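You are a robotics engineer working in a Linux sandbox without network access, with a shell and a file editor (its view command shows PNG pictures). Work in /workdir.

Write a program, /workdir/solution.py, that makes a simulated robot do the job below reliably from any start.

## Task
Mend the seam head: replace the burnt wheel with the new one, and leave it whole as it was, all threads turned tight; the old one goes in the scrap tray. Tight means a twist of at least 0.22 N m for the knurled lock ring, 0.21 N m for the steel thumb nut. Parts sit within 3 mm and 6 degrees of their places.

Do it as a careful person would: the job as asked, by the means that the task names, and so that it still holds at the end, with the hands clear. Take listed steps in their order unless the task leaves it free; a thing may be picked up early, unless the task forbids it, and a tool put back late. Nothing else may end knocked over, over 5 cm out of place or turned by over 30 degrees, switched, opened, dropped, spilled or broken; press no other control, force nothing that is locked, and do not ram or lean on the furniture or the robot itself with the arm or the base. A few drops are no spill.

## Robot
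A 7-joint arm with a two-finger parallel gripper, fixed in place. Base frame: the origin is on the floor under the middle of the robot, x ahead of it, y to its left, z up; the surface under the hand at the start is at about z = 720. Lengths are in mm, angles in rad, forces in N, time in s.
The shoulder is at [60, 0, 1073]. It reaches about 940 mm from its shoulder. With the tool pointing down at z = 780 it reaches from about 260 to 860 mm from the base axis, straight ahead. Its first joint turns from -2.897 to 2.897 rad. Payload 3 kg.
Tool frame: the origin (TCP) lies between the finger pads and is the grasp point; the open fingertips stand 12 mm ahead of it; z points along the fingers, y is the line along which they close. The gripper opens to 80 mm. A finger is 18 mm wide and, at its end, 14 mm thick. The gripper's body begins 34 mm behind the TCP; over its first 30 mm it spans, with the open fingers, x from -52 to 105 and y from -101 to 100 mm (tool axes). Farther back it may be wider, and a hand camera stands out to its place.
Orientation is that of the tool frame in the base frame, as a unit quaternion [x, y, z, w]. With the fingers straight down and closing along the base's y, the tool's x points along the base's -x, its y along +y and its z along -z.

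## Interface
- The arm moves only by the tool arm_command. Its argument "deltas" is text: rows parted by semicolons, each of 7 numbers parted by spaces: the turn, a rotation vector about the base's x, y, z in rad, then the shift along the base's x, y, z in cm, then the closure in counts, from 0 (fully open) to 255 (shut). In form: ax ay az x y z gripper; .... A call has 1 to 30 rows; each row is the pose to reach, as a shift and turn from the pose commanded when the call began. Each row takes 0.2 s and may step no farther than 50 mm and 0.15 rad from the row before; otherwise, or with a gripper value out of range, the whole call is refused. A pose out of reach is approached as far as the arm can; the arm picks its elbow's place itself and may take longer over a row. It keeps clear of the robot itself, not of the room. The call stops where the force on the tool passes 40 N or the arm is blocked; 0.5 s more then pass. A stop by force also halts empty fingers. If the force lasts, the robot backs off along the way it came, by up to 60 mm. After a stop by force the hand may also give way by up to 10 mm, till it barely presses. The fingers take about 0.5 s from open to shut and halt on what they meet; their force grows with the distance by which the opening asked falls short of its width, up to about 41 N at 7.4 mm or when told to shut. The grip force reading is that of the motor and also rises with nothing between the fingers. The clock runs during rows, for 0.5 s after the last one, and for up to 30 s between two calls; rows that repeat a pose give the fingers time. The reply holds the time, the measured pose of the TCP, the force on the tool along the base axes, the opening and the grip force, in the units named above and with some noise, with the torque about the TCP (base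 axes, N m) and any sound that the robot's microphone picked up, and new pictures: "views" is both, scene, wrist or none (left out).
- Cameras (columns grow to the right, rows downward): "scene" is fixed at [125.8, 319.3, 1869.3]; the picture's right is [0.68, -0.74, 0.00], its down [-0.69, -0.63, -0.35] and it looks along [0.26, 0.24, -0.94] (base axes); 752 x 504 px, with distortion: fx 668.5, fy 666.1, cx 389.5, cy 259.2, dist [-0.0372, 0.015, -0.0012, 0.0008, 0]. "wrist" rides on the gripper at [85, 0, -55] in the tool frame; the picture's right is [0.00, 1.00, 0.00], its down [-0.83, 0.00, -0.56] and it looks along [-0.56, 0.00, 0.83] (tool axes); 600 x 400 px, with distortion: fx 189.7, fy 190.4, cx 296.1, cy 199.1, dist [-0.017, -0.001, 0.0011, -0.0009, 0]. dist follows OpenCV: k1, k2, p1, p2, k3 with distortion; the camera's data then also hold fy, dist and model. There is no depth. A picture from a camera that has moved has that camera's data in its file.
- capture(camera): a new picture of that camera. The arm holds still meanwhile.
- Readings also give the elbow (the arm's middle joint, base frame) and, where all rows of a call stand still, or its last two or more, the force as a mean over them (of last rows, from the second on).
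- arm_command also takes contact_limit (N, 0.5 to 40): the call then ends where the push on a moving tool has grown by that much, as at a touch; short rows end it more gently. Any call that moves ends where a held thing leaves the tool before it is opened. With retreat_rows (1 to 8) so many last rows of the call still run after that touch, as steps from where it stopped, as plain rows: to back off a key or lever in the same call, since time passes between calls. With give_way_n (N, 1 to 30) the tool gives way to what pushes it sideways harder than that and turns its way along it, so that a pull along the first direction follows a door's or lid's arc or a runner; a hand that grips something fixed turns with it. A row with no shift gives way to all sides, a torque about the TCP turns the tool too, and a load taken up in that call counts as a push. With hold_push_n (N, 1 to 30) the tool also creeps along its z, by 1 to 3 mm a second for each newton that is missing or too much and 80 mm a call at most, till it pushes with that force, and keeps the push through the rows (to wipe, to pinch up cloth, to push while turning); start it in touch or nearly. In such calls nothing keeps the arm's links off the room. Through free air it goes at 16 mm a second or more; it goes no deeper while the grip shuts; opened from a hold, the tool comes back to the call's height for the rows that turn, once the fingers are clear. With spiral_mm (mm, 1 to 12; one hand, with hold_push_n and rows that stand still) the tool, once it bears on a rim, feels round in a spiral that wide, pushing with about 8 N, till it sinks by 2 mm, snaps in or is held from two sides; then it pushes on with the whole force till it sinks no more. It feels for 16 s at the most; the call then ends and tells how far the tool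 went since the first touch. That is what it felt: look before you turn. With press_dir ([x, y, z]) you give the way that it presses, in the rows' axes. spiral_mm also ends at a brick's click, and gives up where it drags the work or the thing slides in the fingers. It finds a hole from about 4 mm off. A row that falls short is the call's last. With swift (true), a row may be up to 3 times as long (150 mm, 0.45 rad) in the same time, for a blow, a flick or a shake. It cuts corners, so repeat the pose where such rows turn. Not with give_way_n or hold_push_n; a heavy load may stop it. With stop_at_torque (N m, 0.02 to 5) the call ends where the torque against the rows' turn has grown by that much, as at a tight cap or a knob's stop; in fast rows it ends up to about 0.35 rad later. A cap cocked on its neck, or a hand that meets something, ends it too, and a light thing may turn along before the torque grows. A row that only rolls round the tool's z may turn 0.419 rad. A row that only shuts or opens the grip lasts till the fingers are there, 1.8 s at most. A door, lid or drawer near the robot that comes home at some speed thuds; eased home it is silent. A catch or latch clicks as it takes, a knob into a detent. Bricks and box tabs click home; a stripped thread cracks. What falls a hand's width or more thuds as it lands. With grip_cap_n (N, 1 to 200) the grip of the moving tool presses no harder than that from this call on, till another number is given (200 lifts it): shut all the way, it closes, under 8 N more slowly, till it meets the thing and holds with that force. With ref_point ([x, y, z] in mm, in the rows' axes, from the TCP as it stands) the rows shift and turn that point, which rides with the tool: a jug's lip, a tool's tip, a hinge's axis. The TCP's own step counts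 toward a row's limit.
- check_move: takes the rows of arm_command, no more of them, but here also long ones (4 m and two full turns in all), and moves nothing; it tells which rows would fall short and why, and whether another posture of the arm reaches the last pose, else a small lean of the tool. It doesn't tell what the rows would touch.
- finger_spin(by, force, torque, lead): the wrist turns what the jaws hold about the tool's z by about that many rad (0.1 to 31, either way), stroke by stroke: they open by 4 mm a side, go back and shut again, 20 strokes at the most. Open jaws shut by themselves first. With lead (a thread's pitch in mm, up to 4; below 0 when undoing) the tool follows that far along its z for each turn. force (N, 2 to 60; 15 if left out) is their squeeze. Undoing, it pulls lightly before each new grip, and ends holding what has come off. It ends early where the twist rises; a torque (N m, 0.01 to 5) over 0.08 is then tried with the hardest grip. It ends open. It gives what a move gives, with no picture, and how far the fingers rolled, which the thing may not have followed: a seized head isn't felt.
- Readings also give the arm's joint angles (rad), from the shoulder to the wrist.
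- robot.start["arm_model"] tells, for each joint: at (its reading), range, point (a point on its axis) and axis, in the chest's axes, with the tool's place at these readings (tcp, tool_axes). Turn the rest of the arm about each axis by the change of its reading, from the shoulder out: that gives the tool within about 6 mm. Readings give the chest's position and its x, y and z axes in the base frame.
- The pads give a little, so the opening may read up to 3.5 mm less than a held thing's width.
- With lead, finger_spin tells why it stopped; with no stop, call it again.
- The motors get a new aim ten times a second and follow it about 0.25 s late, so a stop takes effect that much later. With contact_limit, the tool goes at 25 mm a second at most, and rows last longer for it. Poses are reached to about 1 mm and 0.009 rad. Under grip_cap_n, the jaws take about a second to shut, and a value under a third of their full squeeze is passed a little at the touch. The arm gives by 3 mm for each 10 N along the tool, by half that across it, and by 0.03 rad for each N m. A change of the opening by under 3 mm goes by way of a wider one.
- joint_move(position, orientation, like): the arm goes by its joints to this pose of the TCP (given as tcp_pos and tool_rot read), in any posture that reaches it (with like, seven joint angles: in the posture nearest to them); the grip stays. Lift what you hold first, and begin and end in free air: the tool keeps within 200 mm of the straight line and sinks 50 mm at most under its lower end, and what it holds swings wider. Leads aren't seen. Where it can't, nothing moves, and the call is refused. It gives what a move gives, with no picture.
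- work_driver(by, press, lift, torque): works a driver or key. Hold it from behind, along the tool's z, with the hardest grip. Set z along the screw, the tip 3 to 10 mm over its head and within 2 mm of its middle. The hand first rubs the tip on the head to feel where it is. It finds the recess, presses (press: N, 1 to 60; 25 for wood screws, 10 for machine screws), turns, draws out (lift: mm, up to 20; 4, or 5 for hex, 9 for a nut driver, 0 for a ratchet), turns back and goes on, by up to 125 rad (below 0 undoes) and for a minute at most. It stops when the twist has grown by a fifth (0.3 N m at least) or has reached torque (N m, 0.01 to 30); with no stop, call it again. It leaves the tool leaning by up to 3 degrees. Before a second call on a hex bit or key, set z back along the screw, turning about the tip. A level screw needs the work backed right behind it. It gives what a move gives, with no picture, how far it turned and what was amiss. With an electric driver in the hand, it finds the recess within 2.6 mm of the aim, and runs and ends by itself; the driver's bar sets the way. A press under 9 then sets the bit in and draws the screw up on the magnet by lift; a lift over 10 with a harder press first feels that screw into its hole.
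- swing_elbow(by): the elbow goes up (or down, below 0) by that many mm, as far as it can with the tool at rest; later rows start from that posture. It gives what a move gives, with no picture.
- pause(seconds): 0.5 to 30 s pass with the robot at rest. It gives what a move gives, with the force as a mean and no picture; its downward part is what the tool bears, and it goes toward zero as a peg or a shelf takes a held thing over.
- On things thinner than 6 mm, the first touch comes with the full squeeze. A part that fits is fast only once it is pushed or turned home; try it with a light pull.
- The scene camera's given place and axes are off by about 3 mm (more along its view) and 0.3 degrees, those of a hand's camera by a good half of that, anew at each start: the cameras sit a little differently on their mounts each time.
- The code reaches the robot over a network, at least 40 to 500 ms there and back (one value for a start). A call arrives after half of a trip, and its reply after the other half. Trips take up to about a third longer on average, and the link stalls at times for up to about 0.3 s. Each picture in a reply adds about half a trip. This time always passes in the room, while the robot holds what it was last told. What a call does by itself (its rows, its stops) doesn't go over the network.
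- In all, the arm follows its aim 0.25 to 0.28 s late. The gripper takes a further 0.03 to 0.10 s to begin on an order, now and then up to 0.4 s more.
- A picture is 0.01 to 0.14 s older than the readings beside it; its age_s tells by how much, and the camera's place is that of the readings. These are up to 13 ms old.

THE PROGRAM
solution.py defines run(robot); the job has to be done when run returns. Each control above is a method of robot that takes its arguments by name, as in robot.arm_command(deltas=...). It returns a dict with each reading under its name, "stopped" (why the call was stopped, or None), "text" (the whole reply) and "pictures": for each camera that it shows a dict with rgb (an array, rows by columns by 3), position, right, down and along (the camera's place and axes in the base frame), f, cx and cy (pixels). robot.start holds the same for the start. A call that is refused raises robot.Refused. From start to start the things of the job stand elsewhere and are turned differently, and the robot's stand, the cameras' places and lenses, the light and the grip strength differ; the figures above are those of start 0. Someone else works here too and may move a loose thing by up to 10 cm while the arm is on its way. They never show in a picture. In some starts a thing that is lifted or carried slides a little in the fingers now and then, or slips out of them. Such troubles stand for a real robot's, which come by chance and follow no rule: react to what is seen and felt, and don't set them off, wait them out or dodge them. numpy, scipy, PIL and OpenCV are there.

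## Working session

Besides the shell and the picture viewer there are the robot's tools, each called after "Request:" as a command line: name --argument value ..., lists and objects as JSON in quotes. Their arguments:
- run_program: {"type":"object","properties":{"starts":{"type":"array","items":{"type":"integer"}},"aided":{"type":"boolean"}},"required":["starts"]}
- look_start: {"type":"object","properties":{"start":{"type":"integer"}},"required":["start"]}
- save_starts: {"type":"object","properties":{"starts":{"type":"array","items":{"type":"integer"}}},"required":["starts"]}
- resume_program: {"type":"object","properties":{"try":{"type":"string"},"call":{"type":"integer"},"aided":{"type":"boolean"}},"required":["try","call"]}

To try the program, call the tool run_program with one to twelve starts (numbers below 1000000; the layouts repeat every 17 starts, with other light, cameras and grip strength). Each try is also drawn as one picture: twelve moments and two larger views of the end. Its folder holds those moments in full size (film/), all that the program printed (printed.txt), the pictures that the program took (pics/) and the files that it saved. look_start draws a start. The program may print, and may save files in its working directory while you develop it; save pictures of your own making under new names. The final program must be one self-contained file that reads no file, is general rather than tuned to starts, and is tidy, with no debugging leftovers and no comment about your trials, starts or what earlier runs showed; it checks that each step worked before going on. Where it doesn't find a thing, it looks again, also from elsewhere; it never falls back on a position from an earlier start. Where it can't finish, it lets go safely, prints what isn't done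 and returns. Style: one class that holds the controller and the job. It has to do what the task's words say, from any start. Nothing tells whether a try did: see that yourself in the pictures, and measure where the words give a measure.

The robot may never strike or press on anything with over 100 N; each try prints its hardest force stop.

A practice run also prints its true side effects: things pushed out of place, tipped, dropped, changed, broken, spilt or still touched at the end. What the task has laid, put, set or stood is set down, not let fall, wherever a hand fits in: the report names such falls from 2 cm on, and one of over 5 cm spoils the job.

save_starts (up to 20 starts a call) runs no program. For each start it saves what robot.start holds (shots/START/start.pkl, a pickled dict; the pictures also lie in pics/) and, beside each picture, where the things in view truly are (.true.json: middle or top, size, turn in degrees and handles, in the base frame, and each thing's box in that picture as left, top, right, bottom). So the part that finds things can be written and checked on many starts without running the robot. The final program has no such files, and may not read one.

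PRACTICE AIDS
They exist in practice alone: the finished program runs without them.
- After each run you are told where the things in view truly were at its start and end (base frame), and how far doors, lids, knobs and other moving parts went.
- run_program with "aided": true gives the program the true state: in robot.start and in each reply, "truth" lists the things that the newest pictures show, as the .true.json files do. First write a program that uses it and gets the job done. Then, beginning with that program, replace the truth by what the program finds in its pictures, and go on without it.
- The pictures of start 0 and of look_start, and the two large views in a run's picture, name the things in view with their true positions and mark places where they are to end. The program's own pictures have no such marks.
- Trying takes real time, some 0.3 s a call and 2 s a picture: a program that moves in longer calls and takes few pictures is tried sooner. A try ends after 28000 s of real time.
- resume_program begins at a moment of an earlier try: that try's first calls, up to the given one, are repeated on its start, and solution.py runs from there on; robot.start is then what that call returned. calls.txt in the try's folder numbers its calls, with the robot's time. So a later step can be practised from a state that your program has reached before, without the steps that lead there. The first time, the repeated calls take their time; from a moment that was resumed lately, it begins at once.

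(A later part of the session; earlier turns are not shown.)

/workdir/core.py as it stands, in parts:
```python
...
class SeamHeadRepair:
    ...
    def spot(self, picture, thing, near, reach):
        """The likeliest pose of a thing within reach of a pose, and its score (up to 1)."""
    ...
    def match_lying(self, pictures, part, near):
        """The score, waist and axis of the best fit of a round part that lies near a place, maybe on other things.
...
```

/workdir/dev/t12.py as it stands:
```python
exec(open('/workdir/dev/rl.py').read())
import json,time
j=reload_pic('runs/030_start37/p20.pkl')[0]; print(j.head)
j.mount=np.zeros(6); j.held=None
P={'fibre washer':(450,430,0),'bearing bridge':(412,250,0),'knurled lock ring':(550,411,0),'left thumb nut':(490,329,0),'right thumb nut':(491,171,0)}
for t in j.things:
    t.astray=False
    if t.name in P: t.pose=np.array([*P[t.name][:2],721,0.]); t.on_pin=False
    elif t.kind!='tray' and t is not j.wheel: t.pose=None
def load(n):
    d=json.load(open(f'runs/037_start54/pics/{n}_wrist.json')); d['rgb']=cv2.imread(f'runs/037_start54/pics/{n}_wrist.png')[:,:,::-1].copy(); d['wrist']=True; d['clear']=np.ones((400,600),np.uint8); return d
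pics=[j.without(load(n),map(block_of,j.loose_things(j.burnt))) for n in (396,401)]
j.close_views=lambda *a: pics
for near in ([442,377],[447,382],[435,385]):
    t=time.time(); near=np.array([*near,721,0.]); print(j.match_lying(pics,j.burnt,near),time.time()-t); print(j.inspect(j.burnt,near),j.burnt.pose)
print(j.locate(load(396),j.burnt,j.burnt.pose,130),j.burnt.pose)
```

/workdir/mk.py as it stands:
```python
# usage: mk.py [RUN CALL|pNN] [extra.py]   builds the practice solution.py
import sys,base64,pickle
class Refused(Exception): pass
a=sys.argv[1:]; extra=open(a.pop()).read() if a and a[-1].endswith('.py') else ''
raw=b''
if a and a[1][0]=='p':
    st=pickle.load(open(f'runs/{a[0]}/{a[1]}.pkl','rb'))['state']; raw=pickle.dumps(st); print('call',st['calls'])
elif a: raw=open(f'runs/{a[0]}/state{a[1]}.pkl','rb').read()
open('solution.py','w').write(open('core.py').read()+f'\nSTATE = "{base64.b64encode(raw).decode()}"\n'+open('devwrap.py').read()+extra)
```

```bash
cd /workdir && grep -h "LYING" runs/02[2-9]*/log.txt runs/03*/log.txt | sed -E 's/ +/ /g' | awk '{print}' | sed -E 's/LYING ([a-z ]+) \[[^]]*\] ([0-9.-]+) \[[^]]*\] \[[^]]*\]/\1 \2/' | sort | cut -c1-120; cat >> dev/t12.py <<'EOF'
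print([j.spot(p,j.burnt,j.burnt.pose,6) for p in pics+[load(396),load(401)]])
print(j.match_lying([load(396),load(401)],j.burnt,near))
EOF
python dev/t12.py | tail -2
```

```text
 burnt wheel 0.65 tilt 0 err [0.53 0.57 5.85] yaw -10.0 tilt 0
 burnt wheel 0.68 tilt 0 err [ 0.17 -1.26 6.13] yaw -5.0 tilt 0
 clamp flange 0.26 tilt 88 
 clamp flange 0.5 tilt 70 
 clamp flange 0.53 tilt 72 
 clamp flange 0.54 tilt 73 
 clamp flange 0.54 tilt 73 
 clamp flange 0.56 tilt 74 
 clamp flange 0.9 tilt 1 err [-0.18 1.25 -0.65] yaw -21.0 tilt 0
 clamp flange 0.9 tilt 2 err [-0.17 0.03 -0.65] yaw -21.0 tilt 0
 fibre washer 0.95 tilt 1 err [0.02 0.28 0.66] yaw -5.0 tilt 180
 knurled lock ring 0.06 tilt 59 err [ 261.81 -151.57 21.56] yaw 21.0 tilt 0
 knurled lock ring 0.14 tilt 48 err [ 62.91 -71.47 19.56] yaw 21.0 tilt 0
 knurled lock ring 0.17 tilt 80 
 knurled lock ring 0.17 tilt 80 
 knurled lock ring 0.17 tilt 80 
 knurled lock ring 0.17 tilt 81 
 knurled lock ring 0.17 tilt 83 
 knurled lock ring 0.18 tilt 100 
 knurled lock ring 0.18 tilt 81 
 knurled lock ring 0.18 tilt 85 
 knurled lock ring 0.18 tilt 85 
 knurled lock ring 0.18 tilt 90 
 knurled lock ring 0.18 tilt 95 
 knurled lock ring 0.18 tilt 95 
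 knurled lock ring 0.18 tilt 95 
 knurled lock ring 0.18 tilt 97 
 knurled lock ring 0.18 tilt 97 
 knurled lock ring 0.18 tilt 97 
 knurled lock ring 0.18 tilt 99 
 knurled lock ring 0.18 tilt 99 
 knurled lock ring 0.18 tilt 99 
 knurled lock ring 0.19 tilt 100 
 knurled lock ring 0.19 tilt 101 
 knurled lock ring 0.19 tilt 78 
 knurled lock ring 0.19 tilt 80 
 knurled lock ring 0.19 tilt 81 
 knurled lock ring 0.19 tilt 81 
 knurled lock ring 0.19 tilt 88 
 knurled lock ring 0.19 tilt 97 
 knurled lock ring 0.19 tilt 97 
 knurled lock ring 0.19 tilt 99 
 knurled lock ring 0.2 tilt 97 
 knurled lock ring 0.2 tilt 97 
 knurled lock ring 0.2 tilt 99 
 knurled lock ring 0.21 tilt 88 
 knurled lock ring 0.45 tilt 88 
 knurled lock ring 0.45 tilt 92 
 knurled lock ring 0.46 tilt 88 
 knurled lock ring 0.47 tilt 88 
 knurled lock ring 0.47 tilt 88 
 knurled lock ring 0.47 tilt 88 
 knurled lock ring 0.48 tilt 88 
 knurled lock ring 0.48 tilt 88 
 knurled lock ring 0.48 tilt 88 
 knurled lock ring 0.48 tilt 88 
 knurled lock ring 0.48 tilt 88 
 knurled lock ring 0.48 tilt 88 
 knurled lock ring 0.48 tilt 92 
 knurled lock ring 0.48 tilt 92 
 knurled lock ring 0.49 tilt 88 
 knurled lock ring 0.49 tilt 88 
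 knurled lock ring 0.49 tilt 88 
 knurled lock ring 0.69 tilt 28 err [-0.84 -0.47 1.45] yaw 35.0 tilt 27
 knurled lock ring 0.84 tilt 1 err [-1.09 -0.47 1.75] yaw 21.0 tilt 0
 knurled lock ring 0.84 tilt 5 err [ 0.32 0.79 -0.6 ] yaw 20.0 tilt 0
 knurled lock ring 0.85 tilt 2 err [-0.66 -0.74 1.5 ] yaw 22.0 tilt 0
 knurled lock ring 0.85 tilt 2 err [0.45 0.64 1.25] yaw -28.0 tilt 0
 left thumb nut 0.45 tilt 25 err [-11.38 -75.52 4.19] yaw -21.0 tilt 0
 left thumb nut 0.58 tilt 92 err [0.21 3.28 0.51] yaw 1.0 tilt 90
 left thumb nut 0.78 tilt 176 err [ 0.85 0.93 -3.41] yaw -17.0 tilt 180
 left thumb nut 0.79 tilt 178 err [ 0.33 0.5 -3.17] yaw 26.0 tilt 180
 left thumb nut 0.81 tilt 5 err [0.9 0.9 2.59] yaw 21.0 tilt 0
 left thumb nut 0.83 tilt 17 err [-0.63 1.31 3.69] yaw -22.0 tilt 0
 left thumb nut 0.83 tilt 48 err [ 0.14 -1.96 4. ] yaw -32.0 tilt 47
 left thumb nut 0.83 tilt 7 err [0.34 0.85 4.51] yaw -23.0 tilt 0
 left thumb nut 0.84 tilt 2 err [-1.04 0.64 4.08] yaw -7.0 tilt 0
 left thumb nut 0.84 tilt 29 err [1.22 1.16 4.41] yaw -22.0 tilt 0
 left thumb nut 0.84 tilt 48 err [ 0.76 -2.29 3.3 ] yaw 14.0 tilt 47
 left thumb nut 0.85 tilt 17 err [-1.28 1.66 3.69] yaw -22.0 tilt 0
 left thumb nut 0.89 tilt 26 err [0.12 0.48 5.19] yaw -18.0 tilt 0
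 new wheel 0.69 tilt 15 err [ 1.84 -1.87 7.7 ] yaw 10.0 tilt 14
 new wheel 0.71 tilt 2 err [-0.23 -0.97 8.47] yaw 26.0 tilt 0
 new wheel 0.73 tilt 0 err [-0.15 -0.22 6.27] yaw 17.0 tilt 0
 new wheel 0.75 tilt 2 err [1.95 0.29 6.27] yaw 18.0 tilt 0
 new wheel 0.76 tilt 2 err [-0.77 0.6 6.35] yaw 8.0 tilt 0
 new wheel 0.77 tilt 2 err [-0.59 0.33 8.31] yaw -2.0 tilt 0
 new wheel 0.83 tilt 0 err [0.69 0.83 6.83] yaw 6.0 tilt 0
 new wheel 0.85 tilt 174 err [ -0.54 -3.88 -12.34] yaw -19.0 tilt 0
 right thumb nut 0.82 tilt 0 err [-0.05 0.32 3.61] yaw -25.0 tilt 0
 right thumb nut 0.82 tilt 2 err [-0.45 0.12 4.24] yaw -23.0 tilt 0
 right thumb nut 0.84 tilt 2 err [ 0.52 -0.3 3.65] yaw -22.0 tilt 0
 water swivel 0.35 tilt 70 err [345.53 -85.77 13.75] yaw -24.0 tilt 109
 water swivel 0.38 tilt 1 err [339.09 -88.25 -4.87] yaw -24.0 tilt 109
 water swivel 0.58 tilt 69 err [ 0.94 -0.9 0.75] yaw -24.0 tilt 109
 water swivel 0.58 tilt 90 err [ 0.73 -0.81 0.13] yaw 18.0 tilt 90
 water swivel 0.6 tilt 90 err [ 0.05 -0.15 -0.85] yaw -18.0 tilt 90
 water swivel 0.77 tilt 3 err [-0.12 -0.05 2.15] yaw 22.0 tilt 180
 water swivel 0.78 tilt 3 err [-0.34 -0.65 0.65] yaw 22.0 tilt 180
 water swivel 0.79 tilt 6 err [-1.6 -0.41 0.33] yaw 1.0 tilt 0
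 water swivel 0.82 tilt 6 err [-0.19 -0.87 2.13] yaw 23.0 tilt 0
[(array([443.22, 376.82, 730.75,   0.01]), np.float64(0.7283894185732147)), (array([444.22, 375.82, 730.75,   0.01]), np.float64(0.4999303898559216)), (array([443.22, 377.82, 730.75,   0.01]), np.float64(0.6844861417631684)), (array([438.22, 377.82, 730.75,   0.01]), np.float64(0.5240650813805644))]
(np.float64(0.6178000932171495), array([443.  , 376.  , 750.85]), array([0.06, 0.03, 1.  ]))
```

```bash
cd /workdir && awk 'length>120{print FILENAME": "FNR}' core.py; python mk.py; cat ev
```

```text
#!/bin/bash
grep -E "=====|!!!|LOCATE|GRIP|LYING|PLACES|REFUSED|MOVED|SLIDE|HELD|leant|limit|close_on/jaws|set_down/jaws|$2zzzz" runs/$1/log.txt | sed 's/  */ /g; s/\[ /[/g; s/, /,/g' | cut -c1-170
```

Request:
run_program --starts '[53,54,55,59,63,64,65,66,67,68,69,70]' --aided true

```text
start 53: the program ran to its end; ended at 1078 s after 551 calls; force stops 1, the hardest at 40 N; side effects: none; picture: runs/038_start53/film.png
truly, at the start (base frame, mm): new wheel middle [667.0, 198.0, 731.0], turned 162.0 degrees; clamp flange middle [650.0, 0.0, 808.0], turned -90.0 degrees; fibre washer middle [650.0, 0.0, 818.0], turned -90.0 degrees; water swivel middle [650.0, 0.0, 854.0], turned -90.0 degrees; bearing bridge middle [650.0, 0.0, 873.0], turned -90.0 degrees; knurled lock ring middle [650.0, 0.0, 831.0], turned -90.0 degrees; steel thumb nut middle [650.0, 85.0, 888.0], turned -90.0 degrees; steel thumb nut middle [650.0, -85.0, 888.0], turned -90.0 degrees; burnt wheel middle [650.0, 0.0, 791.0], turned -90.0 degrees; scrap tray top [555.0, -237.0, 724.0], turned -119.0 degrees
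truly, at the end (base frame, mm): new wheel middle [650.0, 0.0, 791.0], turned 180.0 degrees; clamp flange middle [650.0, 0.0, 808.0], turned -90.0 degrees; fibre washer middle [650.0, 0.0, 818.0], turned -90.0 degrees; water swivel middle [650.0, 0.0, 854.0], turned -90.0 degrees; bearing bridge middle [650.0, 0.0, 873.0], turned -90.0 degrees; knurled lock ring middle [650.0, 0.0, 831.0], turned -126.0 degrees; steel thumb nut middle [650.0, 85.0, 888.0], turned -114.0 degrees; steel thumb nut middle [650.0, -85.0, 888.0], turned -113.0 degrees; burnt wheel middle [556.0, -235.0, 735.0], turned -176.0 degrees; scrap tray top [555.0, -237.0, 724.0], turned -119.0 degrees; scrap tray middle [555.0, -237.0, 732.0], turned -119.0 degrees; leaflet middle [859.0, 99.0, 853.0], turned -96.0 degrees
The seam head is mended.

start 54: the program ran to its end; ended at 1307 s after 695 calls; force stops 0; side effects: none; picture: runs/038_start54/film.png
truly, at the start (base frame, mm): new wheel middle [652.0, 518.0, 731.0], turned -113.0 degrees; clamp flange middle [650.0, 250.0, 808.0], turned -90.0 degrees; fibre washer middle [650.0, 250.0, 818.0], turned -90.0 degrees; water swivel middle [650.0, 250.0, 854.0], turned -90.0 degrees; bearing bridge middle [650.0, 250.0, 873.0], turned -90.0 degrees; knurled lock ring middle [650.0, 250.0, 831.0], turned -90.0 degrees; steel thumb nut middle [650.0, 335.0, 888.0], turned -90.0 degrees; steel thumb nut middle [650.0, 165.0, 888.0], turned -90.0 degrees; burnt wheel middle [650.0, 250.0, 791.0], turned -90.0 degrees; scrap tray top [769.0, 43.0, 724.0], turned -116.0 degrees
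truly, at the end (base frame, mm): new wheel middle [650.0, 250.0, 791.0], turned -90.0 degrees; clamp flange middle [650.0, 250.0, 808.0], turned -90.0 degrees; fibre washer middle [650.0, 250.0, 818.0], turned -90.0 degrees; water swivel middle [650.0, 250.0, 854.0], turned -99.0 degrees; bearing bridge middle [651.0, 250.0, 873.0], turned -90.0 degrees; knurled lock ring middle [650.0, 250.0, 831.0], turned 4.0 degrees; steel thumb nut middle [650.0, 335.0, 888.0], turned -153.0 degrees; steel thumb nut middle [650.0, 165.0, 888.0], turned -114.0 degrees; burnt wheel middle [769.0, 43.0, 735.0], turned -88.0 degrees; scrap tray top [769.0, 43.0, 724.0], turned -116.0 degrees; scrap tray middle [769.0, 43.0, 732.0], turned -116.0 degrees; leaflet middle [902.0, 438.0, 853.0], turned -104.0 degrees
Trying again: the new wheel slipped out.
Trying again: the new wheel needs another grasp.
Trying again: the water swivel slipped out.
The seam head is mended.

start 55: the program ran to its end; ended at 1122 s after 555 calls; force stops 0; side effects: none; picture: runs/038_start55/film.png
truly, at the start (base frame, mm): new wheel middle [588.0, 140.0, 731.0], turned -106.0 degrees; clamp flange middle [700.0, 0.0, 808.0], turned -90.0 degrees; fibre washer middle [700.0, 0.0, 818.0], turned -90.0 degrees; water swivel middle [700.0, 0.0, 854.0], turned -90.0 degrees; bearing bridge middle [700.0, 0.0, 873.0], turned -90.0 degrees; knurled lock ring middle [700.0, 0.0, 831.0], turned -90.0 degrees; steel thumb nut middle [700.0, 85.0, 888.0], turned -90.0 degrees; steel thumb nut middle [700.0, -85.0, 888.0], turned -90.0 degrees; burnt wheel middle [700.0, 0.0, 791.0], turned -90.0 degrees; scrap tray top [752.0, -306.0, 724.0], turned -94.0 degrees
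truly, at the end (base frame, mm): new wheel middle [700.0, 0.0, 791.0], turned 0.0 degrees; clamp flange middle [700.0, 0.0, 808.0], turned -90.0 degrees; fibre washer middle [700.0, 0.0, 818.0], turned -91.0 degrees; water swivel middle [700.0, 0.0, 854.0], turned -90.0 degrees; bearing bridge middle [699.0, -1.0, 873.0], turned -90.0 degrees; knurled lock ring middle [700.0, 0.0, 831.0], turned -128.0 degrees; steel thumb nut middle [700.0, 85.0, 888.0], turned -116.0 degrees; steel thumb nut middle [700.0, -85.0, 888.0], turned -115.0 degrees; burnt wheel middle [750.0, -307.0, 735.0], turned -115.0 degrees; scrap tray top [752.0, -306.0, 724.0], turned -94.0 degrees; scrap tray middle [752.0, -306.0, 732.0], turned -94.0 degrees; leaflet middle [933.0, 215.0, 853.0], turned -108.0 degrees
The seam head is mended.

start 59: the program ran to its end; ended at 1218 s after 648 calls; force stops 1, the hardest at 40 N; side effects: none; picture: runs/038_start59/film.png
truly, at the start (base frame, mm): new wheel middle [724.0, 179.0, 731.0], turned 104.0 degrees; clamp flange middle [650.0, 0.0, 808.0], turned -90.0 degrees; fibre washer middle [650.0, 0.0, 818.0], turned -90.0 degrees; water swivel middle [650.0, 0.0, 854.0], turned -90.0 degrees; bearing bridge middle [650.0, 0.0, 873.0], turned -90.0 degrees; knurled lock ring middle [650.0, 0.0, 831.0], turned -90.0 degrees; steel thumb nut middle [650.0, 85.0, 888.0], turned -90.0 degrees; steel thumb nut middle [650.0, -85.0, 888.0], turned -90.0 degrees; burnt wheel middle [650.0, 0.0, 791.0], turned -90.0 degrees; scrap tray top [699.0, -302.0, 724.0], turned -55.0 degrees
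truly, at the end (base frame, mm): new wheel middle [650.0, 0.0, 791.0], turned -180.0 degrees; clamp flange middle [650.0, 0.0, 808.0], turned -87.0 degrees; fibre washer middle [650.0, 0.0, 818.0], turned -45.0 degrees; water swivel middle [650.0, 0.0, 854.0], turned -90.0 degrees; bearing bridge middle [650.0, 0.0, 873.0], turned -90.0 degrees; knurled lock ring middle [650.0, 0.0, 831.0], turned -127.0 degrees; steel thumb nut middle [650.0, 85.0, 888.0], turned -114.0 degrees; steel thumb nut middle [650.0, -85.0, 888.0], turned -115.0 degrees; burnt wheel middle [700.0, -305.0, 735.0], turned -116.0 degrees; scrap tray top [699.0, -302.0, 724.0], turned -55.0 degrees; scrap tray middle [699.0, -302.0, 732.0], turned -55.0 degrees
Trying again: the burnt wheel slipped out.
Trying again: the new wheel slipped out.
Trying again: the fibre washer was not between the fingers.
The seam head is mended.

start 63: the program ran to its end; ended at 350 s after 189 calls; force stops 1, the hardest at 40 N; side effects: none; picture: runs/038_start63/film.png
truly, at the start (base frame, mm): new wheel middle [733.0, 331.0, 731.0], turned -7.0 degrees; clamp flange middle [700.0, 150.0, 808.0], turned -90.0 degrees; water swivel middle [700.0, 150.0, 854.0], turned -90.0 degrees; bearing bridge middle [700.0, 150.0, 873.0], turned -90.0 degrees; knurled lock ring middle [700.0, 150.0, 831.0], turned -90.0 degrees; steel thumb nut middle [700.0, 235.0, 888.0], turned -90.0 degrees; steel thumb nut middle [700.0, 65.0, 888.0], turned -90.0 degrees; burnt wheel middle [700.0, 150.0, 791.0], turned -90.0 degrees; scrap tray top [788.0, -105.0, 724.0], turned -103.0 degrees
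truly, at the end (base frame, mm): new wheel middle [733.0, 331.0, 731.0], turned -7.0 degrees; clamp flange middle [700.0, 150.0, 808.0], turned -90.0 degrees; water swivel middle [700.0, 150.0, 854.0], turned -90.0 degrees; bearing bridge middle [700.0, 151.0, 873.0], turned -90.0 degrees; knurled lock ring middle [700.0, 150.0, 831.0], turned -90.0 degrees; steel thumb nut middle [399.0, 125.0, 729.0], turned 106.0 degrees; steel thumb nut middle [540.0, 231.0, 729.0], turned -68.0 degrees; burnt wheel middle [700.0, 150.0, 791.0], turned -90.0 degrees; scrap tray top [788.0, -105.0, 724.0], turned -103.0 degrees; scrap tray middle [788.0, -105.0, 732.0], turned -103.0 degrees
Trying again: the right thumb nut slipped out.
Trying again: the left thumb nut slipped out.
Trying again: the hand met something on its way down to the left thumb nut.
Trying again: the arm was stopped on its way.
Stopped: there is no way to grasp the fallen left thumb nut.
Not done: take off the left thumb nut, take off the bearing bridge, take off the water swivel, take off the knurled lock ring, take off the fibre washer, take off the clamp flange, take off the burnt wheel, scrap the burnt wheel, fit the new wheel, fit the clamp flange, fit the fibre washer, fit the knurled lock ring, fit the water swivel, fit the bearing bridge, fit the left thumb nut, fit the right thumb nut

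start 64: the program ran to its end; ended at 1115 s after 550 calls; force stops 0; side effects: none; picture: runs/038_start64/film.png
truly, at the start (base frame, mm): new wheel middle [720.0, 228.0, 731.0], turned -154.0 degrees; clamp flange middle [700.0, 50.0, 808.0], turned -90.0 degrees; fibre washer middle [700.0, 50.0, 818.0], turned -90.0 degrees; water swivel middle [700.0, 50.0, 854.0], turned -90.0 degrees; bearing bridge middle [700.0, 50.0, 873.0], turned -90.0 degrees; knurled lock ring middle [700.0, 50.0, 831.0], turned -90.0 degrees; steel thumb nut middle [700.0, 135.0, 888.0], turned -90.0 degrees; steel thumb nut middle [700.0, -35.0, 888.0], turned -90.0 degrees; burnt wheel middle [700.0, 50.0, 791.0], turned -90.0 degrees; scrap tray top [803.0, -201.0, 724.0], turned -64.0 degrees
truly, at the end (base frame, mm): new wheel middle [700.0, 50.0, 791.0], turned -90.0 degrees; clamp flange middle [700.0, 50.0, 808.0], turned -89.0 degrees; fibre washer middle [700.0, 50.0, 818.0], turned -90.0 degrees; water swivel middle [700.0, 50.0, 854.0], turned -90.0 degrees; bearing bridge middle [700.0, 50.0, 873.0], turned -90.0 degrees; knurled lock ring middle [700.0, 50.0, 831.0], turned -129.0 degrees; steel thumb nut middle [700.0, 135.0, 888.0], turned -114.0 degrees; steel thumb nut middle [700.0, -35.0, 888.0], turned -113.0 degrees; burnt wheel middle [802.0, -202.0, 735.0], turned -107.0 degrees; scrap tray top [803.0, -201.0, 724.0], turned -64.0 degrees; scrap tray middle [803.0, -201.0, 732.0], turned -64.0 degrees; leaflet middle [1001.0, 189.0, 853.0], turned -99.0 degrees
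The seam head is mended.

start 65: the program ran to its end; ended at 1224 s after 591 calls; force stops 0; side effects: none; picture: runs/038_start65/film.png
truly, at the start (base frame, mm): new wheel middle [730.0, 240.0, 731.0], turned 13.0 degrees; clamp flange middle [700.0, 50.0, 808.0], turned -90.0 degrees; fibre washer middle [700.0, 50.0, 818.0], turned -90.0 degrees; water swivel middle [700.0, 50.0, 854.0], turned -90.0 degrees; bearing bridge middle [700.0, 50.0, 873.0], turned -90.0 degrees; knurled lock ring middle [700.0, 50.0, 831.0], turned -90.0 degrees; steel thumb nut middle [700.0, 135.0, 888.0], turned -90.0 degrees; steel thumb nut middle [700.0, -35.0, 888.0], turned -90.0 degrees; burnt wheel middle [700.0, 50.0, 791.0], turned -90.0 degrees; scrap tray top [572.0, -196.0, 724.0], turned -113.0 degrees
truly, at the end (base frame, mm): new wheel middle [700.0, 50.0, 791.0], turned 90.0 degrees; clamp flange middle [700.0, 50.0, 808.0], turned -86.0 degrees; fibre washer middle [700.0, 50.0, 818.0], turned -89.0 degrees; water swivel middle [700.0, 50.0, 854.0], turned -90.0 degrees; bearing bridge middle [700.0, 49.0, 873.0], turned -90.0 degrees; knurled lock ring middle [700.0, 50.0, 831.0], turned -129.0 degrees; steel thumb nut middle [700.0, 135.0, 888.0], turned -114.0 degrees; steel thumb nut middle [700.0, -35.0, 888.0], turned -111.0 degrees; burnt wheel middle [572.0, -196.0, 735.0], turned 173.0 degrees; scrap tray top [572.0, -196.0, 724.0], turned -113.0 degrees; scrap tray middle [572.0, -196.0, 732.0], turned -113.0 degrees; leaflet middle [936.0, 244.0, 853.0], turned -92.0 degrees
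Trying again: the water swivel slipped out.
The seam head is mended.

start 66: the program ran to its end; ended at 1074 s after 564 calls; force stops 0; side effects: none; picture: runs/038_start66/film.png
truly, at the start (base frame, mm): new wheel middle [639.0, 222.0, 731.0], turned 81.0 degrees; clamp flange middle [650.0, 0.0, 808.0], turned -90.0 degrees; fibre washer middle [650.0, 0.0, 818.0], turned -90.0 degrees; water swivel middle [650.0, 0.0, 854.0], turned -90.0 degrees; bearing bridge middle [650.0, 0.0, 873.0], turned -90.0 degrees; knurled lock ring middle [650.0, 0.0, 831.0], turned -90.0 degrees; steel thumb nut middle [650.0, 85.0, 888.0], turned -90.0 degrees; steel thumb nut middle [650.0, -85.0, 888.0], turned -90.0 degrees; burnt wheel middle [650.0, 0.0, 791.0], turned -90.0 degrees; scrap tray top [550.0, -244.0, 724.0], turned -105.0 degrees; scrap tray middle [550.0, -244.0, 732.0], turned -105.0 degrees
truly, at the end (base frame, mm): new wheel middle [650.0, 0.0, 791.0], turned 90.0 degrees; clamp flange middle [650.0, 0.0, 808.0], turned -89.0 degrees; fibre washer middle [650.0, 0.0, 818.0], turned -90.0 degrees; water swivel middle [650.0, 0.0, 854.0], turned -90.0 degrees; bearing bridge middle [650.0, 0.0, 873.0], turned -90.0 degrees; knurled lock ring middle [650.0, 0.0, 831.0], turned 9.0 degrees; steel thumb nut middle [650.0, 85.0, 888.0], turned -112.0 degrees; steel thumb nut middle [650.0, -85.0, 888.0], turned -114.0 degrees; burnt wheel middle [549.0, -243.0, 735.0], turned -177.0 degrees; scrap tray top [550.0, -244.0, 724.0], turned -105.0 degrees; leaflet middle [825.0, 115.0, 853.0], turned -92.0 degrees; scrap tray middle [550.0, -244.0, 732.0], turned -105.0 degrees
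The seam head is mended.

start 67: the program ran to its end; ended at 1056 s after 560 calls; force stops 0; side effects: none; picture: runs/038_start67/film.png
truly, at the start (base frame, mm): new wheel middle [246.0, 497.0, 731.0], turned -94.0 degrees; clamp flange middle [530.0, 530.0, 808.0], turned -45.0 degrees; fibre washer middle [530.0, 530.0, 818.0], turned -45.0 degrees; water swivel middle [530.0, 530.0, 854.0], turned -45.0 degrees; bearing bridge middle [530.0, 530.0, 873.0], turned -45.0 degrees; knurled lock ring middle [530.0, 530.0, 831.0], turned -45.0 degrees; steel thumb nut middle [470.0, 590.0, 888.0], turned -45.0 degrees; steel thumb nut middle [591.0, 470.0, 888.0], turned -45.0 degrees; burnt wheel middle [530.0, 530.0, 791.0], turned -45.0 degrees; scrap tray top [770.0, 366.0, 724.0], turned -43.0 degrees
truly, at the end (base frame, mm): new wheel middle [530.0, 530.0, 791.0], turned -45.0 degrees; clamp flange middle [530.0, 530.0, 808.0], turned -45.0 degrees; fibre washer middle [530.0, 530.0, 818.0], turned -45.0 degrees; water swivel middle [531.0, 530.0, 854.0], turned -45.0 degrees; bearing bridge middle [531.0, 530.0, 873.0], turned -45.0 degrees; knurled lock ring middle [530.0, 530.0, 831.0], turned -85.0 degrees; steel thumb nut middle [470.0, 590.0, 888.0], turned -71.0 degrees; steel thumb nut middle [591.0, 470.0, 888.0], turned -66.0 degrees; burnt wheel middle [770.0, 366.0, 735.0], turned -62.0 degrees; scrap tray top [770.0, 366.0, 724.0], turned -43.0 degrees; scrap tray middle [770.0, 366.0, 732.0], turned -43.0 degrees; leaflet middle [516.0, 828.0, 853.0], turned -58.0 degrees
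The seam head is mended.

start 68: the program ran to its end; ended at 1069 s after 556 calls; force stops 0; side effects: none; picture: runs/038_start68/film.png
truly, at the start (base frame, mm): new wheel middle [468.0, 423.0, 731.0], turned 7.0 degrees; clamp flange middle [566.0, 566.0, 808.0], turned -45.0 degrees; fibre washer middle [566.0, 566.0, 818.0], turned -45.0 degrees; water swivel middle [566.0, 566.0, 854.0], turned -45.0 degrees; bearing bridge middle [566.0, 566.0, 873.0], turned -45.0 degrees; knurled lock ring middle [566.0, 566.0, 831.0], turned -45.0 degrees; steel thumb nut middle [506.0, 626.0, 888.0], turned -45.0 degrees; steel thumb nut middle [626.0, 505.0, 888.0], turned -45.0 degrees; burnt wheel middle [566.0, 566.0, 791.0], turned -45.0 degrees; scrap tray top [752.0, 429.0, 724.0], turned -84.0 degrees
truly, at the end (base frame, mm): new wheel middle [566.0, 565.0, 791.0], turned 45.0 degrees; clamp flange middle [565.0, 566.0, 808.0], turned -45.0 degrees; fibre washer middle [566.0, 566.0, 818.0], turned -45.0 degrees; water swivel middle [566.0, 566.0, 854.0], turned -45.0 degrees; bearing bridge middle [565.0, 565.0, 873.0], turned -45.0 degrees; knurled lock ring middle [566.0, 566.0, 831.0], turned -84.0 degrees; steel thumb nut middle [506.0, 626.0, 888.0], turned -66.0 degrees; steel thumb nut middle [626.0, 505.0, 888.0], turned -67.0 degrees; burnt wheel middle [752.0, 429.0, 735.0], turned -58.0 degrees; scrap tray top [752.0, 429.0, 724.0], turned -84.0 degrees; scrap tray middle [752.0, 429.0, 732.0], turned -84.0 degrees
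The seam head is mended.

start 69: the program ran to its end; ended at 1139 s after 623 calls; force stops 1, the hardest at 40 N; side effects: none; picture: runs/038_start69/film.png
truly, at the start (base frame, mm): new wheel middle [305.0, 610.0, 731.0], turned -130.0 degrees; clamp flange middle [460.0, 601.0, 808.0], turned -45.0 degrees; fibre washer middle [460.0, 601.0, 818.0], turned -45.0 degrees; water swivel middle [460.0, 601.0, 854.0], turned -45.0 degrees; bearing bridge middle [460.0, 601.0, 873.0], turned -45.0 degrees; knurled lock ring middle [460.0, 601.0, 831.0], turned -45.0 degrees; steel thumb nut middle [400.0, 661.0, 888.0], turned -45.0 degrees; steel thumb nut middle [520.0, 541.0, 888.0], turned -45.0 degrees; burnt wheel middle [460.0, 601.0, 791.0], turned -45.0 degrees; scrap tray top [583.0, 409.0, 724.0], turned -67.0 degrees
truly, at the end (base frame, mm): new wheel middle [460.0, 601.0, 791.0], turned -135.0 degrees; clamp flange middle [460.0, 601.0, 808.0], turned -44.0 degrees; fibre washer middle [460.0, 601.0, 818.0], turned -45.0 degrees; water swivel middle [460.0, 601.0, 854.0], turned -38.0 degrees; bearing bridge middle [460.0, 600.0, 873.0], turned -45.0 degrees; knurled lock ring middle [460.0, 601.0, 831.0], turned 100.0 degrees; steel thumb nut middle [400.0, 661.0, 888.0], turned -65.0 degrees; steel thumb nut middle [520.0, 541.0, 888.0], turned -69.0 degrees; burnt wheel middle [583.0, 408.0, 735.0], turned -112.0 degrees; scrap tray top [583.0, 409.0, 724.0], turned -67.0 degrees; scrap tray middle [583.0, 409.0, 732.0], turned -67.0 degrees; leaflet middle [557.0, 911.0, 853.0], turned -32.0 degrees
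Trying again: the knurled lock ring slipped out.
The seam head is mended.

start 70: the program ran to its end; ended at 1134 s after 546 calls; force stops 0; side effects: none; picture: runs/038_start70/film.png
truly, at the start (base frame, mm): new wheel middle [667.0, 198.0, 731.0], turned 162.0 degrees; clamp flange middle [650.0, 0.0, 808.0], turned -90.0 degrees; fibre washer middle [650.0, 0.0, 818.0], turned -90.0 degrees; water swivel middle [650.0, 0.0, 854.0], turned -90.0 degrees; bearing bridge middle [650.0, 0.0, 873.0], turned -90.0 degrees; knurled lock ring middle [650.0, 0.0, 831.0], turned -90.0 degrees; steel thumb nut middle [650.0, 85.0, 888.0], turned -90.0 degrees; steel thumb nut middle [650.0, -85.0, 888.0], turned -90.0 degrees; burnt wheel middle [650.0, 0.0, 791.0], turned -90.0 degrees; scrap tray top [555.0, -237.0, 724.0], turned -119.0 degrees
truly, at the end (base frame, mm): new wheel middle [650.0, 0.0, 791.0], turned -180.0 degrees; clamp flange middle [650.0, 0.0, 808.0], turned -90.0 degrees; fibre washer middle [650.0, 0.0, 818.0], turned -90.0 degrees; water swivel middle [650.0, 0.0, 854.0], turned -90.0 degrees; bearing bridge middle [649.0, 0.0, 873.0], turned -90.0 degrees; knurled lock ring middle [650.0, 0.0, 831.0], turned -126.0 degrees; steel thumb nut middle [650.0, 85.0, 888.0], turned -113.0 degrees; steel thumb nut middle [650.0, -85.0, 888.0], turned -109.0 degrees; burnt wheel middle [554.0, -236.0, 735.0], turned -175.0 degrees; scrap tray top [555.0, -237.0, 724.0], turned -119.0 degrees; scrap tray middle [555.0, -237.0, 732.0], turned -119.0 degrees; leaflet middle [859.0, 99.0, 853.0], turned -96.0 degrees
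The seam head is mended.
```

```bash
cd /workdir; ./lg 038_start63 135 200 260 | cut -c1-250 | uniq | head -70; grep -H "passed its limit" runs/038*/log.txt | cut -c6-140
```

```text
135 270.4 ect/close_views/travel/fly [655.5 246.5 938.8 22.5 -0. ] e [-0.2 0.8 -1.7 0.1 -0. ] F [-0.7,-0.5,0.0] Tz 0.0 w 79.8 0.2 q [0.234,0.438,0.175,1.824,-0.093,0.887,0.058]
 PIC 19 wrist _lying/inspect/close_views
138 273.9 ect/close_views/travel/fly [655.5 246. 940. 112.8 0.1] e [-0.2 0.3 -0.5 0.4 0.1] F [0.0,0.1,0.4] Tz -0.02 w 79.8 0.0 q [0.012,0.466,0.421,1.82,-0.239,0.904,-1.428]
 PIC 20 wrist _lying/inspect/close_views
 LYING left thumb nut [655.68 245.73 720.47 -0.32] 0.56 [656.18 248.73 728.29] [-0.11 0.32 -0.94] tilt 160 err [116.18 17.73 -0.71] yaw -22.0 tilt 0
142 282.8 ver/take_tipped/travel/fly [654.1 252.8 939.9 113.5 -0.2] e [-0.6 -0.3 -0.6 0.5 -0.2] F [0.0,0.4,0.0] Tz -0.03 w 79.8 0.2 q [0.019,0.473,0.426,1.812,-0.237,0.909,-1.429]
143 285.0 ver/take_tipped/travel/fly [654.6 253.8 939.7 113.8 49.7] e [-0.1 0.7 -0.8 0.8 -0.3] F [0.0,-0.1,-0.7] Tz -0.02 w 79.8 0.0 q [0.482,0.579,0.161,1.676,-0.969,1.332,-0.887]
144 285.8 ver/take_tipped/travel/fly [655. 253.8 940.1 108.8 49.7] e [0.3 0.7 -0.4 0.3 -0.3] F [-0.8,0.1,-0.2] Tz 0.02 w 79.8 0.1 q [0.49,0.614,0.157,1.613,-0.922,1.4,-0.862]
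145 287.2 ver/take_tipped/travel/fly [654.7 254.3 780.6 109. 49.9] e [-0. 1.2 -1. 0.4 -0.1] F [-0.7,0.5,0.8] Tz 0.04 w 79.8 0.1 q [0.517,0.908,0.112,1.529,-0.984,1.257,-0.702]
147 288.3 /take_tipped/close_on/jaws [654.3 254.3 780.3 109. 49.9] e [-0.4 1.2 -1.3 0.4 -0.1] F [0.5,-0.3,-0.4] Tz 0.0 w 41.9 0.1
148 291.0 take_tipped/close_on/lower [654.9 253.1 750.9 109. 49.9] e [0.2 0. 14.3 0.4 -0.1] F [-0.4,-0.1,0.8] Tz 0.01 w 41.6 0.1 ST 10
149 292.2 take_tipped/close_on/lower [655.1 253.1 750.8 108.9 49.8] e [0.4 0. 14.2 0.4 -0.2] F [-0.6,0.9,0.1] Tz 0.01 w 41.9 0.0 ST 3
!!! Trying again: the hand met something on its way down to the left thumb nut.
150 294.4 recover/rise [653.2 252.2 939.9 109. 49.8] e [-1.9 -0.9 -0.6 0.1 0. ] F [0.2,0.5,-1.4] Tz 0.02 w 41.9 0.1
151 295.4 recover/jaws [653.3 252.4 940.3 109. 49.8] e [-1.8 -0.7 -0.2 0.1 0. ] F [0.3,0.1,0.1] Tz 0.01 w 79.5 0.1
153 297.5 ver/find_on_pin/travel/fly [655. 253.9 941. 109.1 0.3] e [-0.1 0.8 0.5 0.2 0.3] F [0.2,-0.3,-0.3] Tz 0.0 w 79.5 0.0 q [0.059,0.466,0.384,1.808,-0.222,0.908,-1.361]
154 301.1 ver/find_on_pin/travel/fly [698.9 234.4 939.7 -0.1 0.1] e [-0.6 0.3 -0.8 -0.1 0.1] F [0.1,0.3,1.1] Tz 0.02 w 79.5 0.1 q [0.298,0.536,0.061,1.656,-0.028,0.951,0.368]
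 PIC 21 wrist recover/find_on_pin
 spot [697.12 233.8 879.47 -0. ] 0.03
 spot [682.12 216.8 881.3 -0. ] 0.0
 spot [701.12 234.8 883.12 -0. ] 0.03
 spot [700.12 234.8 884.95 -0. ] 0.04
 spot [698.12 234.8 886.77 -0. ] 0.05
157 303.0 _lying/lookouts/travel/fly [619.1 233.6 1010.4 22.8 0.1] e [-0.2 0.3 -0.1 0.2 0.1] F [-0.1,-0.2,0.3] Tz -0.01 w 79.5 0.0 q [0.264,0.234,0.14,1.925,-0.035,0.986,0.021]
 PIC 22 wrist ecover/find_lying/lookouts
 PIC 23 scene ecover/find_lying/lookouts
 spot [656.33 52.38 720.47 -0.32] 0.51
 spot [651.58 244.3 733.47 -0. ] 0.49
 PLACES [656.33 52.38 720.47 -0.32] [651.58 244.3 733.47 -0. ] [872.18 -90.27 720.47 -0.32]
161 305.6 ect/close_views/travel/fly [656.2 51.6 941.2 4.8 0.1] e [-0.1 -0.8 0.7 -0.2 0.1] F [0.2,0.0,0.2] Tz -0.01 w 79.5 0.0 q [0.089,0.304,-0.002,2.016,0.005,0.822,-0.005]
162 306.4 ect/close_views/travel/fly [657. 52.7 912.4 5. 0. ] e [0.7 0.3 1.9 0. 0. ] F [0.9,0.5,-0.1] Tz -0.01 w 79.5 0.1 q [0.091,0.354,-0.003,2.026,0.002,0.761,0.0]
 PIC 24 wrist _lying/inspect/close_views
164 307.6 lose_views/travel/fly/rise [655.8 51.9 940.7 5. 0. ] e [-0.5 -0.5 0.2 0. 0. ] F [-1.0,-0.9,-0.7] Tz 0.0 w 79.5 0.1 q [0.089,0.304,-0.003,2.018,0.002,0.819,-0.002]
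166 311.1 ect/close_views/travel/fly [656.3 52.7 939.8 95.1 -0. ] e [-0. 0.3 -0.7 0.1 -0. ] F [-0.2,0.3,-0.4] Tz 0.0 w 79.5 0.1 q [-0.106,0.318,0.204,2.009,-0.087,0.833,-1.511]
 PIC 25 wrist _lying/inspect/close_views
 LYING left thumb nut [656.33 52.38 720.47 -0.32] 0.55 [657.33 46.88 728.29] [0.09 -0.32 -0.94] tilt 161 err [117.33 -184.12 -0.71] yaw -22.0 tilt 0
170 318.8 ver/take_tipped/travel/fly [656.7 42.8 939.7 94. -0. ] e [-0.2 0.5 -0.8 -0.1 -0. ] F [-0.6,-0.1,-0.3] Tz -0.01 w 79.5 0.1 q [-0.115,0.316,0.197,2.011,-0.082,0.833,-1.513]
171 320.8 ver/take_tipped/travel/fly [657.3 42.2 940.5 93.5 50.2] e [0.4 -0.1 0. -0.6 0.2] F [0.4,0.2,0.1] Tz 0.01 w 79.5 0.1 q [0.284,0.449,0.01,1.878,-0.909,1.253,-0.838]
172 326.7 ver/take_tipped/travel/fly [657.7 41.8 939.9 -95. 50. ] e [0.8 -0.5 -0.6 0.2 0. ] F [-0.5,-0.6,1.4] Tz -0.02 w 79.5 0.2 q [-0.003,0.396,-0.154,1.976,1.065,1.159,0.857]
173 327.8 ver/take_tipped/travel/fly [659.2 42.5 883.6 -94.8 50.3] e [2.3 0.2 102. 0.4 0.3] F [0.3,0.2,1.1] Tz 0.01 w 79.5 0.2 ST 3
!!! Trying again: the arm was stopped on its way.
174 329.1 recover/rise [658.5 41.8 940. -94.9 49.9] e [-0.7 -0.7 -0.5 -0.1 -0.4] F [-1.1,-0.3,-1.2] Tz 0.01 w 79.5 0.0
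176 331.2 ver/find_on_pin/travel/fly [659. 43.4 940.2 -94.9 -0.2] e [-0.2 0.9 -0.3 -0.1 -0.2] F [0.5,0.8,-0.5] Tz -0.01 w 79.5 0.0 q [0.398,0.33,-0.342,2.007,0.145,0.829,1.632]
177 334.5 ver/find_on_pin/travel/fly [700. 234.7 939.5 0. 0. ] e [0.5 0.6 -1. 0. 0. ] F [-0.1,0.4,0.0] Tz 0.01 w 79.5 0.0 q [0.354,0.541,-0.002,1.648,-0.009,0.956,0.358]
 PIC 26 wrist recover/find_on_pin
 spot [697.12 233.8 879.47 -0. ] 0.01
 spot [682.12 216.8 881.3 -0. ] 0.0
 spot [701.12 235.8 883.12 -0. ] 0.02
 spot [699.12 235.8 884.95 -0. ] 0.03
 spot [698.12 235.8 886.77 -0. ] 0.04
180 336.4 _lying/lookouts/travel/fly [618.3 43. 1008.6 4.6 -0.3] e [0.8 -0.7 -1.9 0.1 -0.3] F [-0.5,0.8,-0.6] Tz -0.07 w 79.5 0.0 q [0.154,0.101,-0.079,2.112,0.012,0.925,-0.012]
 PIC 27 wrist ecover/find_lying/lookouts
 PIC 28 scene ecover/find_lying/lookouts
 spot [741.48 51.53 720.47 -0.32] 0.57
 spot [651.58 51.3 733.47 -0. ] 0.53
 PLACES [741.48 51.53 720.47 -0.32] [651.58 51.3 733.47 -0. ] [867.33 -109.12 720.47 -0.32] [861.33 118.88 720.47 -0.32] [876.33 -70.12 720.47 -0.32]
184 338.7 ect/close_views/travel/fly [739.8 52.3 940.2 4.4 0.2] e [-1.7 0.8 -0.3 0. 0.2] F [1.5,-0.6,0.8] Tz 0.04 w 79.5 0.1 q [0.133,0.541,-0.066,1.646,0.038,0.958,-0.023]
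 PIC 29 wrist _lying/inspect/close_views
187 342.2 ect/close_views/travel/fly [741. 51.5 940.7 94.2 0.2] e [-0.5 -0. 0.2 -0.1 0.2] F [0.3,0.0,0.1] Tz 0.02 w 79.5 0.0 q [-0.093,0.55,0.199,1.642,-0.131,0.962,-1.492]
 PIC 30 wrist _lying/inspect/close_views
 LYING left thumb nut [741.48 51.53 720.47 -0.32] 0.45 [736.98 50.03 733.97] [0.03 1. 0.04] tilt 88 err [196.98 -180.97 4.97] yaw -22.0 tilt 0
!!! Stopped: there is no way to grasp the fallen left thumb nut.
!!! Not done: take off the left thumb nut,take off the bearing bridge,take off the water swivel,take off the knurled lock ring,take off the fibre washer,take off the clamp flange,take off the burnt wheel,scrap the burnt wheel,fit the new wheel,fit th
189 349.8 withdraw [741.4 52.5 1001.2 94. 0.2] e [-0.1 1. 0.7 -0.4 0.2] F [0.2,-0.4,0.9] Tz 0.0 w 79.5 0.1
038_start53/log.txt:64 146.8 take_off/unscrew/regrip [649.7  85.8 897.8 -68.2   0.3] e [-0.5  0.8  0.1 -0.3  0.3] F [0.9, 0.2, -0.4] Tz
038_start59/log.txt:253 503.6 take_off/lift [647.6   0.1 872.7 179.8  44.9] e [ -1.    0.4 -39.3  -0.1  -0.1] F [-0.3, -0.1, -0.4] Tz 0
038_start63/log.txt:173 327.8 ver/take_tipped/travel/fly [659.2  42.5 883.6 -94.8  50.3] e [  2.3   0.2 102.    0.4   0.3] F [0.3, 0.2,
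038_start69/log.txt:215 440.8 take_off/unscrew/wind [464.6 600.4 850.8 177.5   0.6] e [  5.    1.2  -0.5 -25.1   0.6] F [2.8, 4.5, -0.5
```

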